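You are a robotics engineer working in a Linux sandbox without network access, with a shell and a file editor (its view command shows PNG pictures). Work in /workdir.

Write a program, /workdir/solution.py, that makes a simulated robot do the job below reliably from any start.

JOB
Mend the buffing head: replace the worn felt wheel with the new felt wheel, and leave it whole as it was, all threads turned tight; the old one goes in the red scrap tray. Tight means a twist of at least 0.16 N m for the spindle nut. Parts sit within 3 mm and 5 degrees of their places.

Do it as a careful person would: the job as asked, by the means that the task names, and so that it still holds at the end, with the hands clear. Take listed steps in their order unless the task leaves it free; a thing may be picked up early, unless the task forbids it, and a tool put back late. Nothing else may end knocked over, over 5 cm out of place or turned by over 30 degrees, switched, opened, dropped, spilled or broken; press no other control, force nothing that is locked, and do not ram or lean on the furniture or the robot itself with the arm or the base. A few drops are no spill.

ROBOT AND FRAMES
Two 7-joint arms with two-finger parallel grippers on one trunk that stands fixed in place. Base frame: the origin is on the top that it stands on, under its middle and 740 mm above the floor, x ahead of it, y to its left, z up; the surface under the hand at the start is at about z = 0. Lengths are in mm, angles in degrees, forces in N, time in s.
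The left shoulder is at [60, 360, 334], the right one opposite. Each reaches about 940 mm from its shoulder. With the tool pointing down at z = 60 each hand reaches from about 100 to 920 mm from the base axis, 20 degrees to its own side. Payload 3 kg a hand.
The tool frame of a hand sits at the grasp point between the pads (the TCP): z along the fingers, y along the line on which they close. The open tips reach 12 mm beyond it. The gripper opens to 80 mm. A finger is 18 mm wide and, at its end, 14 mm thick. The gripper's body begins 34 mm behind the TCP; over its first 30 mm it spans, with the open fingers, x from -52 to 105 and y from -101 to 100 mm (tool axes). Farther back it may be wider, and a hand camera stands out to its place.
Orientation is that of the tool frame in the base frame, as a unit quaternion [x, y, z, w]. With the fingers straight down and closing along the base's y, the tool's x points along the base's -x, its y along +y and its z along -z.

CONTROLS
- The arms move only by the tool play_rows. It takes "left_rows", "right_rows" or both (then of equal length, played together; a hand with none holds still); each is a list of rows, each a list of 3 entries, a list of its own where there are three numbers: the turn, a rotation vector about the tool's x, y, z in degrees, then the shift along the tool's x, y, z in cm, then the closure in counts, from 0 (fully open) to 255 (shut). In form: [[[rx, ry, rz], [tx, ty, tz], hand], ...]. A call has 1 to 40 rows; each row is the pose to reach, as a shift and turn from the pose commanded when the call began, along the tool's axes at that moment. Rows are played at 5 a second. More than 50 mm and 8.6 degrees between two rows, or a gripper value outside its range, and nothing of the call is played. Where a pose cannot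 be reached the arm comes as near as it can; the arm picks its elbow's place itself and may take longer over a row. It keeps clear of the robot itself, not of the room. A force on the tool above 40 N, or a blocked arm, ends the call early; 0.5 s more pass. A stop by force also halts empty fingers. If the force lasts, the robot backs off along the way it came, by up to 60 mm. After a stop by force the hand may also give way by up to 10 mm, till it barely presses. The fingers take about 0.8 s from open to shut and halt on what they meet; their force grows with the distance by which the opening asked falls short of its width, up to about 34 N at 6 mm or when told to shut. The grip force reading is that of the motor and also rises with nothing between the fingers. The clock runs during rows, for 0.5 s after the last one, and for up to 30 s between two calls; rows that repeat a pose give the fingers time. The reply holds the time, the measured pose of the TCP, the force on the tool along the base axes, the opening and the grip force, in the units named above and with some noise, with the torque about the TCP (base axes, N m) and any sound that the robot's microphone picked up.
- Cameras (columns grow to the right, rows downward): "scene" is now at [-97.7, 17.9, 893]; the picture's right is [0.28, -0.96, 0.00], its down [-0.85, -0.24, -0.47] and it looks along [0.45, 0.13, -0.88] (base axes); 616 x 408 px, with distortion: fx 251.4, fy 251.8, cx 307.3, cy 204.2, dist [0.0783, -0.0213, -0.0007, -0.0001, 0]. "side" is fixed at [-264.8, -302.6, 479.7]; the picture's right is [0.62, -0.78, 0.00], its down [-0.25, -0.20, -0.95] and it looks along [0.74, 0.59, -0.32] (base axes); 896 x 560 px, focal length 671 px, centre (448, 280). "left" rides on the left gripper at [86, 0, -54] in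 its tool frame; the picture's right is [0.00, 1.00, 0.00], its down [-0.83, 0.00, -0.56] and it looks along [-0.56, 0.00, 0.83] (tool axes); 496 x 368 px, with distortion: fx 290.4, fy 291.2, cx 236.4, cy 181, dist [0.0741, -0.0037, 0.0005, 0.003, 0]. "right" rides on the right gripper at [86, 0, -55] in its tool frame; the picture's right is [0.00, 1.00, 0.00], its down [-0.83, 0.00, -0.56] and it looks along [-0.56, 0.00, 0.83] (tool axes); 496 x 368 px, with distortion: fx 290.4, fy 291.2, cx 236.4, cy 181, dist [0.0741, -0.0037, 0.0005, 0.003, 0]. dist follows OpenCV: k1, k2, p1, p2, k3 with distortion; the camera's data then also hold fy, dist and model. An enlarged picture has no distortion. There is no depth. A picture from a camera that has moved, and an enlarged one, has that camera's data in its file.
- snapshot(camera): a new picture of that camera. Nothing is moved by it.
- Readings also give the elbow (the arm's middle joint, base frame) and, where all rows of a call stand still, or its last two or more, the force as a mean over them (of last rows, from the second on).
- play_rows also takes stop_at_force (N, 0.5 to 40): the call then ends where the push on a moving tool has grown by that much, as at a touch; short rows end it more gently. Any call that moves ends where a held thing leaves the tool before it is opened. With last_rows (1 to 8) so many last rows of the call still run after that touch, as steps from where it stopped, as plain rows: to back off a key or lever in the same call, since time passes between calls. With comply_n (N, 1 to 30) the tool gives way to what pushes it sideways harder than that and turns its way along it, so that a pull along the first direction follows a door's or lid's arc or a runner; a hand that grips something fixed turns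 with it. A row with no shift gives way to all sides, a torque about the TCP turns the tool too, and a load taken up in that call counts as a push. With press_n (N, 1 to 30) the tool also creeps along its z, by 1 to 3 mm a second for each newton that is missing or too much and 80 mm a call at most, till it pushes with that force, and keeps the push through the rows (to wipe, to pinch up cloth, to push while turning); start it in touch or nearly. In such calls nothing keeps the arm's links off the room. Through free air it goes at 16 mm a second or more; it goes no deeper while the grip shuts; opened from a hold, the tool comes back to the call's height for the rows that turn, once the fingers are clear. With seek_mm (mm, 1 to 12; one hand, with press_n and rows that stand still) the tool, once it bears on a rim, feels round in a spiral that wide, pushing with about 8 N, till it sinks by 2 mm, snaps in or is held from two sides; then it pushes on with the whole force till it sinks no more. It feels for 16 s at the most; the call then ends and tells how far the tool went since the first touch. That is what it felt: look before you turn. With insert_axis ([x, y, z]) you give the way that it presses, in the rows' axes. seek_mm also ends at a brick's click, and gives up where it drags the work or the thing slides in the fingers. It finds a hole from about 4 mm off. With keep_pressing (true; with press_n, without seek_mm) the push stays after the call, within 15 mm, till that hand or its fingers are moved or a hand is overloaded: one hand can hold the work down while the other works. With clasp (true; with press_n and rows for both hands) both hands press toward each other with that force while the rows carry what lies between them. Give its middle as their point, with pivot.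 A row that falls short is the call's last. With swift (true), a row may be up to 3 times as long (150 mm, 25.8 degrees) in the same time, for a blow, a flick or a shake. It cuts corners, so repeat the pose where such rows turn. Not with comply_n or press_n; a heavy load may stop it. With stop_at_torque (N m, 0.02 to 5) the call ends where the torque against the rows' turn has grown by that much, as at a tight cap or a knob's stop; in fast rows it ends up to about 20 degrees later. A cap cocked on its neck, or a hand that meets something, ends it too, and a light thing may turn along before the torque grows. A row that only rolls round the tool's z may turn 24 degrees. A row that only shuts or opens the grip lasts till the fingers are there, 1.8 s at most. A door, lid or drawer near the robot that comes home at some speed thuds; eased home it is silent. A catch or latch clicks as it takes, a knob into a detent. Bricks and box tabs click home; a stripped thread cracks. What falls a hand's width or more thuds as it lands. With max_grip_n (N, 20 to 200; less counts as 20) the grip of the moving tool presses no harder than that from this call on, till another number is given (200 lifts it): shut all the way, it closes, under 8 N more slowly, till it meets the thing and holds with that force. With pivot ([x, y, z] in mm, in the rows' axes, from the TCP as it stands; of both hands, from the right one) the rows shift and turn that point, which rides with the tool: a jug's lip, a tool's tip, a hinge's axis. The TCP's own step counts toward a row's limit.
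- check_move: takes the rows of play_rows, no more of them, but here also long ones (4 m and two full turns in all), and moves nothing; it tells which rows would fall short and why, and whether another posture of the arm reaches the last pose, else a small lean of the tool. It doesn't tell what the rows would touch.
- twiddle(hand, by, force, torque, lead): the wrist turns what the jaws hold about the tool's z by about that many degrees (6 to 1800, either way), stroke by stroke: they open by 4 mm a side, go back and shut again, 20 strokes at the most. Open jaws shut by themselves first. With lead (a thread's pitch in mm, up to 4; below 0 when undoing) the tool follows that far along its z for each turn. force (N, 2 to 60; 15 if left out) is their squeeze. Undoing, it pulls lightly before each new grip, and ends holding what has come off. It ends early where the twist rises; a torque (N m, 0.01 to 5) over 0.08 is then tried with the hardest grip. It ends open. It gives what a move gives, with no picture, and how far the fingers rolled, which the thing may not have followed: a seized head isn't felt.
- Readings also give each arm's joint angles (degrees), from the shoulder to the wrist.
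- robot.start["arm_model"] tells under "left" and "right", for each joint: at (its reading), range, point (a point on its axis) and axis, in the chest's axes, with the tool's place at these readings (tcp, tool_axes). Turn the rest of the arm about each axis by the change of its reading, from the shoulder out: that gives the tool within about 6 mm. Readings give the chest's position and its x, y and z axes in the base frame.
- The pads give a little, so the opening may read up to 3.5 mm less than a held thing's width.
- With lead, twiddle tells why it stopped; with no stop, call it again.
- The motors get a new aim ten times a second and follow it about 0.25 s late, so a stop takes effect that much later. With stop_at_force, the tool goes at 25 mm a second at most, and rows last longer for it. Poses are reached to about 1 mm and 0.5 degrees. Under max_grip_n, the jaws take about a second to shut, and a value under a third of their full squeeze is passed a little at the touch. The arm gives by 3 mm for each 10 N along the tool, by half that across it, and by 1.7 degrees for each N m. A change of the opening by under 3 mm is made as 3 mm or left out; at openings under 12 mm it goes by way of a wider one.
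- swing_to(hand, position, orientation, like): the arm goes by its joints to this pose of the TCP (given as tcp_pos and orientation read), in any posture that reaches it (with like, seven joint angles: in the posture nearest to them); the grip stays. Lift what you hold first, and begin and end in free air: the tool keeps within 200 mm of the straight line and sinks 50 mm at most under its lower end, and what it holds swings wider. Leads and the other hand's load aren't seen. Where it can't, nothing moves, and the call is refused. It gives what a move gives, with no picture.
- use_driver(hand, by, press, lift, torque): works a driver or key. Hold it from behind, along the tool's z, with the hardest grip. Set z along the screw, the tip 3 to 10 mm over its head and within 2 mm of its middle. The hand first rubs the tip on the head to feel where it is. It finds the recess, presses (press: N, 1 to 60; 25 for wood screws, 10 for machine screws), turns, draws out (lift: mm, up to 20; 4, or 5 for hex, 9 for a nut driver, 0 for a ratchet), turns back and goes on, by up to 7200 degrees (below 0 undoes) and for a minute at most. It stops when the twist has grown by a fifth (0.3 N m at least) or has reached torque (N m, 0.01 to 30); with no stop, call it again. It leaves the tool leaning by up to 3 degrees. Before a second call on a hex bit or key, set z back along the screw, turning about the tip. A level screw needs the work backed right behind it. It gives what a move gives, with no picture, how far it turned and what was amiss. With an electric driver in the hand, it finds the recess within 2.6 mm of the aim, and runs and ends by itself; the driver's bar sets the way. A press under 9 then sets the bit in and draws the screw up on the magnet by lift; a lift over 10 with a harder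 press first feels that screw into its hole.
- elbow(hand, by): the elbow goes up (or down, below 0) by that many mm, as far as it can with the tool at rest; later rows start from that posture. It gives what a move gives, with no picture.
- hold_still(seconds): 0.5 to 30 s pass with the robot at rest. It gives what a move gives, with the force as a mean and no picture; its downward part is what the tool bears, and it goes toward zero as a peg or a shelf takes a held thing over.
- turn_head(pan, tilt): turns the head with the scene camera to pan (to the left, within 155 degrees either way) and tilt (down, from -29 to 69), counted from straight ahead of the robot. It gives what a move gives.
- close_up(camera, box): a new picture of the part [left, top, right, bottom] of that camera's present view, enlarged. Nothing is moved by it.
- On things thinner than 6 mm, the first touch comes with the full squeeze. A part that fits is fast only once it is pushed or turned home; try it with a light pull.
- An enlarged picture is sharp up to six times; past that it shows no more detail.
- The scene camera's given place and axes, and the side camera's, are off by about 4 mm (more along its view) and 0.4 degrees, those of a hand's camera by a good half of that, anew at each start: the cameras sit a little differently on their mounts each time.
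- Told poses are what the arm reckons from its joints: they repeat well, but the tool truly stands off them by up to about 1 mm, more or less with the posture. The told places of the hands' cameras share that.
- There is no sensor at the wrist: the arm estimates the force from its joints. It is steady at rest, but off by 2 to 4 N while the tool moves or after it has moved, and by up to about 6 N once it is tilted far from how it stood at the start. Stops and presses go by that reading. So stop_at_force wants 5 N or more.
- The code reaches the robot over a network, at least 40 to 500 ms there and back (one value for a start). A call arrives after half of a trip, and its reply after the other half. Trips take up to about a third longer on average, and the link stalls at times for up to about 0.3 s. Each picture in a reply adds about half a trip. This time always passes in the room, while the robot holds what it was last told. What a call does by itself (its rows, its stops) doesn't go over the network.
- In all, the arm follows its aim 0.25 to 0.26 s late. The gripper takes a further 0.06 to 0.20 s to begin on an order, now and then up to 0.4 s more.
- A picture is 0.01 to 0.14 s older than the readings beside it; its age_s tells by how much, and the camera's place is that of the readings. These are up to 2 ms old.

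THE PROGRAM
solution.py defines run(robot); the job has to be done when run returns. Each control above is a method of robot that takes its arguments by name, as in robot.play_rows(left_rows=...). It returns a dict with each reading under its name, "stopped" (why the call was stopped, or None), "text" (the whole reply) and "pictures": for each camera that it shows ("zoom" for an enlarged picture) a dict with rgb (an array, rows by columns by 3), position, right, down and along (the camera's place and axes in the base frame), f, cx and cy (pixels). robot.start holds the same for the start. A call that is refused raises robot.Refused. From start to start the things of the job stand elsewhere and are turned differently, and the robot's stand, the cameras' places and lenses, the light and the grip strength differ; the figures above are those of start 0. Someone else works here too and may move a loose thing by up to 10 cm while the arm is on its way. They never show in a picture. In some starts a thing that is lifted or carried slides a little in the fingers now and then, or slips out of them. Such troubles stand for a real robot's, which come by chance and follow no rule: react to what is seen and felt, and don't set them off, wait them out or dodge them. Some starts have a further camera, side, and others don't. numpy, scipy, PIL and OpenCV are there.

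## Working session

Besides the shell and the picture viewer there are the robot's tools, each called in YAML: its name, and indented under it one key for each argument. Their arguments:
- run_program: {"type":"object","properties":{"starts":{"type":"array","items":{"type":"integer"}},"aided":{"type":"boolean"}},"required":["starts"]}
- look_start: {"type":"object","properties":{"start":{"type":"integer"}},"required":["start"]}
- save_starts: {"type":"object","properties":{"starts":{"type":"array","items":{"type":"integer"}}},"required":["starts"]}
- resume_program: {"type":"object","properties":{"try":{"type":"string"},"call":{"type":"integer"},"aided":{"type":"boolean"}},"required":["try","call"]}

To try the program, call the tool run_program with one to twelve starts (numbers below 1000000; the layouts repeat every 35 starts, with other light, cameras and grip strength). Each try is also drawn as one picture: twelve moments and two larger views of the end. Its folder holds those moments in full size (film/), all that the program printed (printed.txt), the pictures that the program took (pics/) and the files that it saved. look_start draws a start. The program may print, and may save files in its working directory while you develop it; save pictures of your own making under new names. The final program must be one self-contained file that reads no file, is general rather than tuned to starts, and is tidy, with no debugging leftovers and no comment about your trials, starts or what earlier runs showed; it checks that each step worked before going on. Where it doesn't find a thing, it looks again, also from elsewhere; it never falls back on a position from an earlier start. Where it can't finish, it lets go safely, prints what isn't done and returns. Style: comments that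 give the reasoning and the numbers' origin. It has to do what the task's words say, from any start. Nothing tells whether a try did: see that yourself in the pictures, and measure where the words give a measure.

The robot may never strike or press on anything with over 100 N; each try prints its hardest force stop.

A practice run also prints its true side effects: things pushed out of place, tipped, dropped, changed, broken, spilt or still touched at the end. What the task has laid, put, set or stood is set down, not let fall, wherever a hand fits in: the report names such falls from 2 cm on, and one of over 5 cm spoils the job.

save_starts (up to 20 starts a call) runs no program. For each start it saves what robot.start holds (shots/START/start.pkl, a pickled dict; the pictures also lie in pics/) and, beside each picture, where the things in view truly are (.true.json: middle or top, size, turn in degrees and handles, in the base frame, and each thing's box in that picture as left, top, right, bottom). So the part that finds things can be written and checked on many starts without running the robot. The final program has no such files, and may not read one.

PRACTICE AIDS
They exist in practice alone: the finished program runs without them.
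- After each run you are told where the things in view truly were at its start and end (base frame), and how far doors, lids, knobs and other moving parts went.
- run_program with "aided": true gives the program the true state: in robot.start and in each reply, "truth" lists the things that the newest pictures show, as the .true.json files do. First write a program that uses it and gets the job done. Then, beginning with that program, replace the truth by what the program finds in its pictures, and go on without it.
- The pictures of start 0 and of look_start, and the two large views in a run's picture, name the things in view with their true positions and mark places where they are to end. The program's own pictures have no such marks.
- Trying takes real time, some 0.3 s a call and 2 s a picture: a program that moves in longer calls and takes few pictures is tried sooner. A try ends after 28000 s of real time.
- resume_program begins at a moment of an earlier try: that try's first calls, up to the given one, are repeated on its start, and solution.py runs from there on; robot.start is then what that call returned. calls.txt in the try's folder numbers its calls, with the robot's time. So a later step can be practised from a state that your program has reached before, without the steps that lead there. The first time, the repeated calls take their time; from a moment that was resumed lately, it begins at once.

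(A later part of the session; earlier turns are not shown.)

View /workdir/v/a.png

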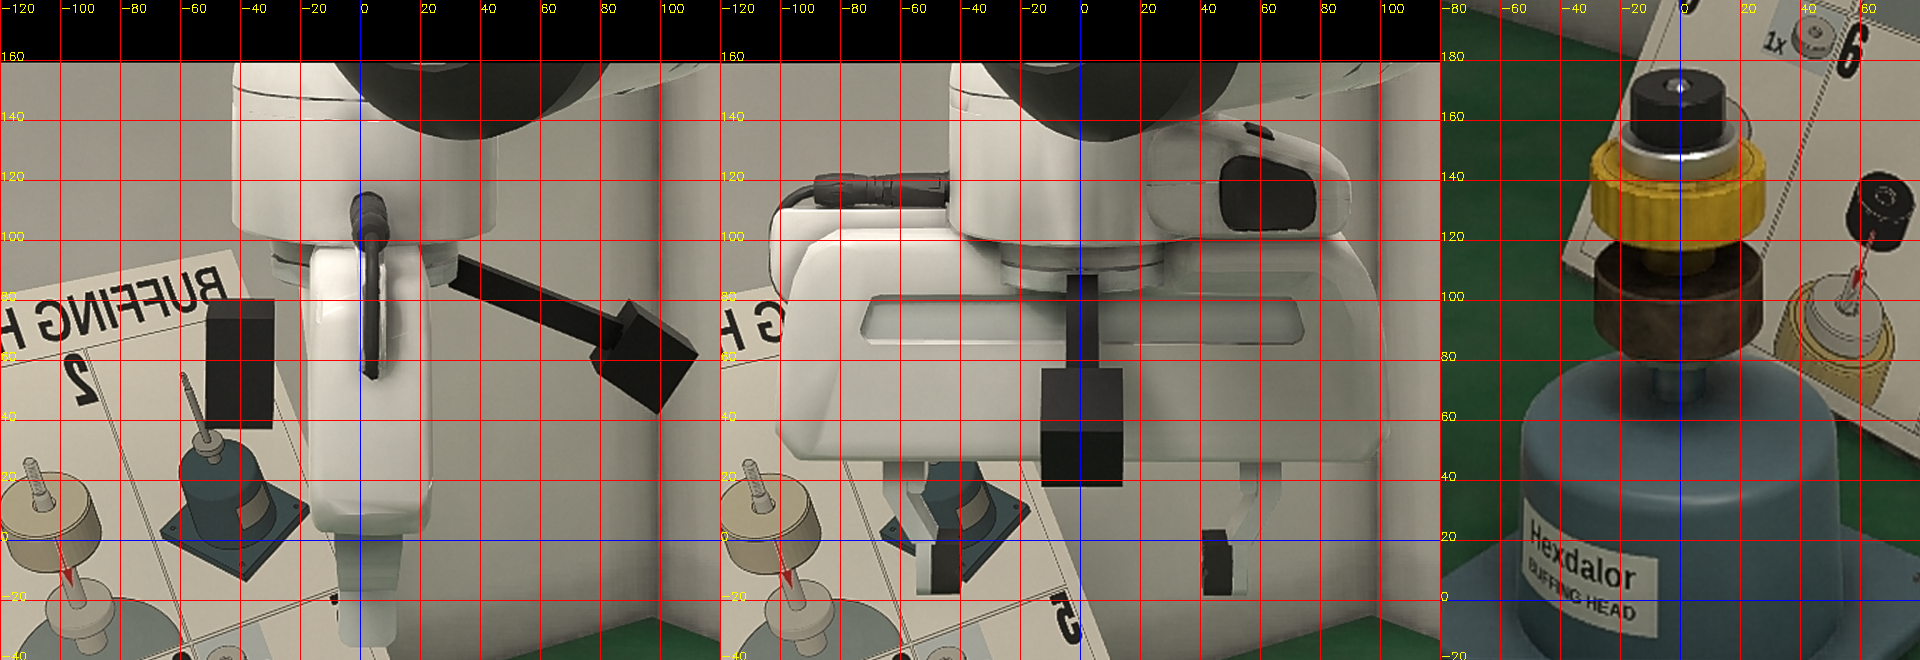

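```bash
cd /workdir && ls && cat lib0.py && cat f2.py f3.py && cat m.py last.sh mk.sh tab.py
```

```text
c1.py
e1.py
e2.py
e3.py
e4.py
e5.py
e6.py
e7.py
f1.py
f2.py
f3.py
f4.py
f5.py
k1.py
last.sh
lib0.py
m.py
mk.sh
mont.py
pics
runs
shots
solution.py
start0
tab.py
v
import numpy as np, cv2, pickle
from scipy.spatial.transform import Rotation as Rot
DOWN=np.array([[-1.,0,0],[0,1,0],[0,0,-1]])
def ori(yaw=0,tilt=0):
    # camera side is at yaw+180; tilt>0: hand leans away from its camera side (camera high)
    return Rot.from_euler('z',yaw,degrees=True).as_matrix()@Rot.from_euler('y',tilt,degrees=True).as_matrix()@DOWN
def cnt(w): return float(np.clip(255*(1-w/80),0,255))
class Arm:
    def __init__(s,robot,side):
        s.r=robot; s.side=side; s.grip=0; s.take(robot.start)
    def take(s,rep,sync=True):
        s.rep=rep
        s.mp=np.array(rep[s.side+'_tcp_pos'],float); s.mR=Rot.from_quat(rep[s.side+'_orientation']).as_matrix()
        if sync: s.p,s.R=s.mp,s.mR
        return rep
    def rows(s,p,R,step=40,ang=7,grip=None,hold=0):
        if grip is not None: s.grip=grip
        d=s.R.T@(np.array(p,float)-s.p); rv=Rot.from_matrix(s.R.T@R).as_rotvec(degrees=True)
        n=int(max(1,np.ceil(np.linalg.norm(d)/step),np.ceil(np.linalg.norm(rv)/ang)))
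        rows=[[(rv*k/n).tolist(),(d*k/n/10).tolist(),s.grip] for k in range(1,n+1)]
        return rows+[rows[-1]]*hold
    def go(s,p=None,R=None,step=40,ang=7,grip=None,hold=0,**kw):
        R=s.R if R is None else R; p=s.p if p is None else np.array(p,float)
        rows=s.rows(p,R,step,ang,grip,hold)
        rep=s.r.play_rows(**{s.side+'_rows':rows},**kw)
        s.p,s.R=p,R
        s.take(rep,bool(rep['stopped']) or 'press_n' in kw or 'comply_n' in kw); s.show('go %s'%np.round(p,1))
        return rep
    def call(s,name,sync=True,**kw):
        rep=getattr(s.r,name)(**kw); s.take(rep,sync); s.show(name+str(kw)); return rep
    def show(s,tag):
        r=s.rep;a=s.side
        extra=[l[:200] for l in r['text'].split('\n') if not l.startswith(('t:','left_','right_','chest','head pan','stops so','left joints','right joints','stopped'))]
        print(tag,'t',r['t'],r[a+'_tcp_pos'],'rot',np.round(Rot.from_matrix(s.mR@s.R.T).as_rotvec(degrees=True),1),'F',r[a+'_force'],'w',r[a+'_gripper_width'],r[a+'_gripper_force'],'STOP' if r['stopped'] else '',(r['stopped'] or '')[:70],extra or '')
    def trim(s,p,R=None,n=4,tol=0.2):
        R=s.R if R is None else R
        for k in range(n):
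            e=np.array(p)-s.mp
            if np.linalg.norm(e)<tol: break
            s.go(s.p+e,hold=1)
def proj(pic,P):
    P=np.atleast_2d(P)-pic['position']
    x=P@pic['right']/(P@pic['along']); y=P@pic['down']/(P@pic['along'])
    k=pic.get('dist')
    if k is not None:
        r2=x*x+y*y; q=1+k[0]*r2+k[1]*r2*r2+k[4]*r2**3
        x,y=x*q+2*k[2]*x*y+k[3]*(r2+2*x*x), y*q+k[2]*(r2+2*y*y)+2*k[3]*x*y
    return np.c_[pic['f']*x+pic['cx'],pic.get('fy',pic['f'])*y+pic['cy']]
def zoom(robot,cam,pic,P,half):
    u,v=proj(pic,P)[0]; h=half*pic['f']/((np.array(P)-pic['position'])@pic['along'])
    H,W=pic['rgb'].shape[:2]
    return robot.close_up(camera=cam,box=[int(max(0,u-h)),int(max(0,v-h)),int(min(W,u+h)),int(min(H,v+h))])
def truth(r):
    t=r.get('truth'); t=t['things'] if isinstance(t,dict) else t
    for x in t or []:
        if 'leaf' not in x['name'] and 'sung' not in x['name']: print('   T',x['name'],x.get('centre'),x.get('yaw'),x.get('tilt'))
SIDE=dict(position=np.array([-264.8,-302.6,479.7]),right=np.array([0.6211,-0.7838,0]),down=np.array([-0.2507,-0.1986,-0.9475]),along=np.array([0.7426,0.5884,-0.3198]),f=670.8,cx=448,cy=280,rgb=np.zeros((560,896,3)))
def tr(r,name):
    for x in r.get('truth',[]):
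        if x['name']==name: print('   T',x['name'],x.get('centre'),x.get('yaw'),x.get('tilt'))
def hz(robot,A,P,half):
    pic=dict(position=A.mp+A.mR@[86,0,-54.5],right=A.mR@[0,1,0],down=A.mR@[-.827,0,-.562],along=A.mR@[-.562,0,.827],f=290.4,cx=236.4,cy=181,rgb=np.zeros((368,496,3)))
    return zoom(robot,A.side,pic,P,half)
class Kin:
    def __init__(s,start,side):
        m=start['arm_model'][side]; s.at=np.array(m['at']); s.rng=np.array(m['range'])
        C=np.array(start['chest axes']).T; c=np.array(start['chest position'])
        s.pt=np.array(m['point'])@C.T+c; s.ax=np.array(m['axis'])@C.T; s.ax/=np.linalg.norm(s.ax,axis=1)[:,None]
        s.tcp=C@np.array(m['tcp'])+c; s.R0=Rot.from_matrix(C@np.array(m['tool_axes']).T).as_matrix()
    def fk(s,q):
        Rs=Rot.from_rotvec(s.ax*(np.array(q)-s.at)[:,None],degrees=True).as_matrix()
        R=np.eye(3); t=np.zeros(3); P=[];A=[]
        for i in range(7):
            P.append(R@s.pt[i]+t); A.append(R@s.ax[i])
            t=t+R@(s.pt[i]-Rs[i]@s.pt[i]); R=R@Rs[i]
        return R@s.tcp+t,R@s.R0,np.array(P),np.array(A)
    def ik(s,p,R,q0,it=60):
        q=np.array(q0,float)
        for k in range(it):
            pp,RR,P,A=s.fk(q)
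            e=np.r_[(p-pp)/300,Rot.from_matrix(R@RR.T).as_rotvec()]
            J=np.vstack([np.cross(A,pp-P).T/300,A.T])
            Ji=J.T@np.linalg.inv(J@J.T+1e-3*np.eye(6))
            n=np.zeros(7); n[2]=-0.5*np.radians(q[2]) if k<it-15 else 0
            dq=np.degrees(Ji@e+(np.eye(7)-Ji@J)@n); dq*=min(1,20/max(1e-9,np.abs(dq).max()))
            q=np.clip(q+dq,s.rng[:,0],s.rng[:,1])
        return q,np.linalg.norm(e)*300
def swing(A,p,R,like):
    r=A.r.swing_to(hand=A.side,position=list(map(float,p)),orientation=Rot.from_matrix(R).as_quat().tolist(),like=like)
    A.take(r); A.show('swing %s'%np.round(p,1))
    return r
from lib0 import *
import json
def load(f):
    p=json.load(open(f[:-4]+'.json')); p={k:(np.array(v) if isinstance(v,list) else v) for k,v in p.items()}; p['rgb']=cv2.imread(f)[:,:,::-1]; return p
def rect(p,P):
    uv=proj(p,P.reshape(-1,3)).astype(np.float32).reshape(*P.shape[:2],2)
    return cv2.remap(np.ascontiguousarray(p['rgb']),uv[...,0],uv[...,1],cv2.INTER_CUBIC)
if __name__=='__main__':
  out=[]
  for sg in(-1,1):
    acc=[];acc2=[]
    for s in range(35):
        d=pickle.load(open(f'shots/{s}/start.pkl','rb'))
        for c in('left','right'):
            p=d['pictures'][c]; R=Rot.from_quat(d[c+'_orientation']).as_matrix(); t=np.array(d[c+'_tcp_pos'])
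            y,z=np.meshgrid(np.arange(30,65,.0625),np.arange(20,-25,-.0625))
            acc.append(rect(p,np.dstack([9+0*y,sg*y,z])@R.T+t).astype(float))
    out+= [np.median(acc,0),acc[17]]
  im=np.hstack(out); im=(255*(im/255)**.6).astype(np.uint8)[:,:,::-1].copy()
  for k in range(4):
    for y in range(30,65,5): cv2.line(im,(k*560+(y-30)*16,0),(k*560+(y-30)*16,720),(0,0,255),1); cv2.putText(im,str(y),(k*560+(y-30)*16,12),0,.45,(0,255,255))
  for z in range(20,-25,-5): cv2.line(im,(0,(20-z)*16),(2240,(20-z)*16),(0,0,255),1); cv2.putText(im,str(z),(0,(20-z)*16),0,.45,(0,255,255))
  cv2.imwrite('v/a.png',im)
from lib0 import *
from scipy.optimize import minimize
from scipy.ndimage import map_coordinates
import itertools,time
def model(g):
    ztip,yb,ys,ztop,zfar=g; t=np.linspace(0,1,10)[:,None]; P=[];N=[]
    for a,b,n in(((9,41,ztip),(9,47.5,ztip),(0,0,1)),((9,yb,-4),(9,yb,8),(0,1,0)),((7,ys,ztop),(-7,ys,ztop),(0,1,0)),((-9,41,zfar),(-9,47,zfar),(0,0,-1))):
        for sg in(1,-1):
            m=np.array([1,sg,1]); P.append((np.array(a)+t*(np.array(b)-a))*m); N.append(0*t+np.array(n)*m)
    return np.vstack(P),np.vstack(N)
D=[]
for s in range(35):
    d=pickle.load(open(f'shots/{s}/start.pkl','rb'))
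    for c in('left','right'):
        p=d['pictures'][c]; R=Rot.from_quat(d[c+'_orientation']).as_matrix(); t=np.array(d[c+'_tcp_pos'])
        g=p['rgb'].astype(np.float32).mean(2)
        D.append((p,R,t,{k:cv2.GaussianBlur(g,(0,0),k) for k in(2,.7)},s,c))
def score(k,E,g,dl,bl):
    p,R,t,G=D[k][:4]; P,N=model(g); v=[]
    for sg in(1,-1):
        X=(P+sg*dl*N)[None]-np.atleast_2d(E)[:,None]
        uv=proj(p,X.reshape(-1,3)@R.T+t); v.append(map_coordinates(G[bl],[uv[:,1],uv[:,0]],order=1,mode='nearest').reshape(-1,len(P)))
    d=v[0]-v[1]
    return (np.sign(d)*np.sqrt(np.abs(d))).mean(1)
g=np.array([9.7,49.3,48.2,-5.2,-5.2]); grid=np.array(list(itertools.product(*[np.arange(-7,7.1,1)]*3)))
E=np.array([grid[score(k,grid,g,1,2).argmax()] for k in range(70)])
for it in range(3):
    E=np.array([minimize(lambda e:-score(k,e,g,.35,.7)[0],E[k],method='Nelder-Mead',options=dict(initial_simplex=E[k]+np.vstack([np.zeros(3),.4*np.eye(3)]),xatol=.02,fatol=1e-4)).x for k in range(70)])
    print('mean',E.mean(0),'sd',E.std(0),'L',E[::2].mean(0),'R',E[1::2].mean(0))
    E[:,[0,2]]-=E.mean(0)[[0,2]]
    g=minimize(lambda g:-np.mean([score(k,E[k],g,.35,.7)[0] for k in range(70)]),g,method='Nelder-Mead',options=dict(initial_simplex=g+np.vstack([np.zeros(5),.3*np.eye(5)]),xatol=.01,fatol=1e-4)).x; print(g)
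sc=[score(k,E[k],g,.35,.7)[0] for k in range(70)]
print(np.round(np.c_[E,sc][:16],2),np.min(sc),np.abs(E).max(0))
import sys,cv2,numpy as np,os
# m.py out cols width files...
out,cols,w=sys.argv[1],int(sys.argv[2]),int(sys.argv[3]); ims=[]
for f in sys.argv[4:]:
    im=cv2.imread(f); im=cv2.resize(im,(w,int(im.shape[0]*w/im.shape[1])),interpolation=cv2.INTER_AREA if w<im.shape[1] else cv2.INTER_CUBIC)
    cv2.putText(im,os.path.basename(f)[:-4],(4,16),0,0.5,(0,255,255),1); ims.append(im)
h=max(i.shape[0] for i in ims); ims=[np.pad(i,((0,h-i.shape[0]),(0,0),(0,0))) for i in ims]
while len(ims)%cols: ims.append(np.zeros_like(ims[0]))
cv2.imwrite(out,np.vstack([np.hstack(ims[i:i+cols]) for i in range(0,len(ims),cols)]))
#!/bin/bash
# last.sh cols width : montage of the newest run's pictures
D=$(ls -d runs/* | tail -1); echo $D
python3 m.py v/a.png $1 $2 $(ls $D/pics/*.png | grep -v /000_ | tail -${3:-99})
cut -c1-600 $D/printed.txt
#!/bin/bash
cat lib0.py $1 > solution.py
import pickle,json,glob,os
for s in range(35):
    d=pickle.load(open(f'shots/{s}/start.pkl','rb'))
    T={}
    for f in glob.glob(f'shots/{s}/pics/*.true.json'):
        for t in json.load(open(f))['things']: T[t['name']]=t
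    print(s,list(d['pictures']),d['head pan, tilt'],'L',d['left_tcp_pos'],'R',d['right_tcp_pos'],d['chest position'], d['left_orientation'],d['right_orientation'])
    print('    ',' | '.join(f"{k}:{[int(x) for x in (t.get('centre') or t.get('top'))]} {[int(x) for x in t['size']]} {int(t['yaw'])}" for k,t in T.items()))
```

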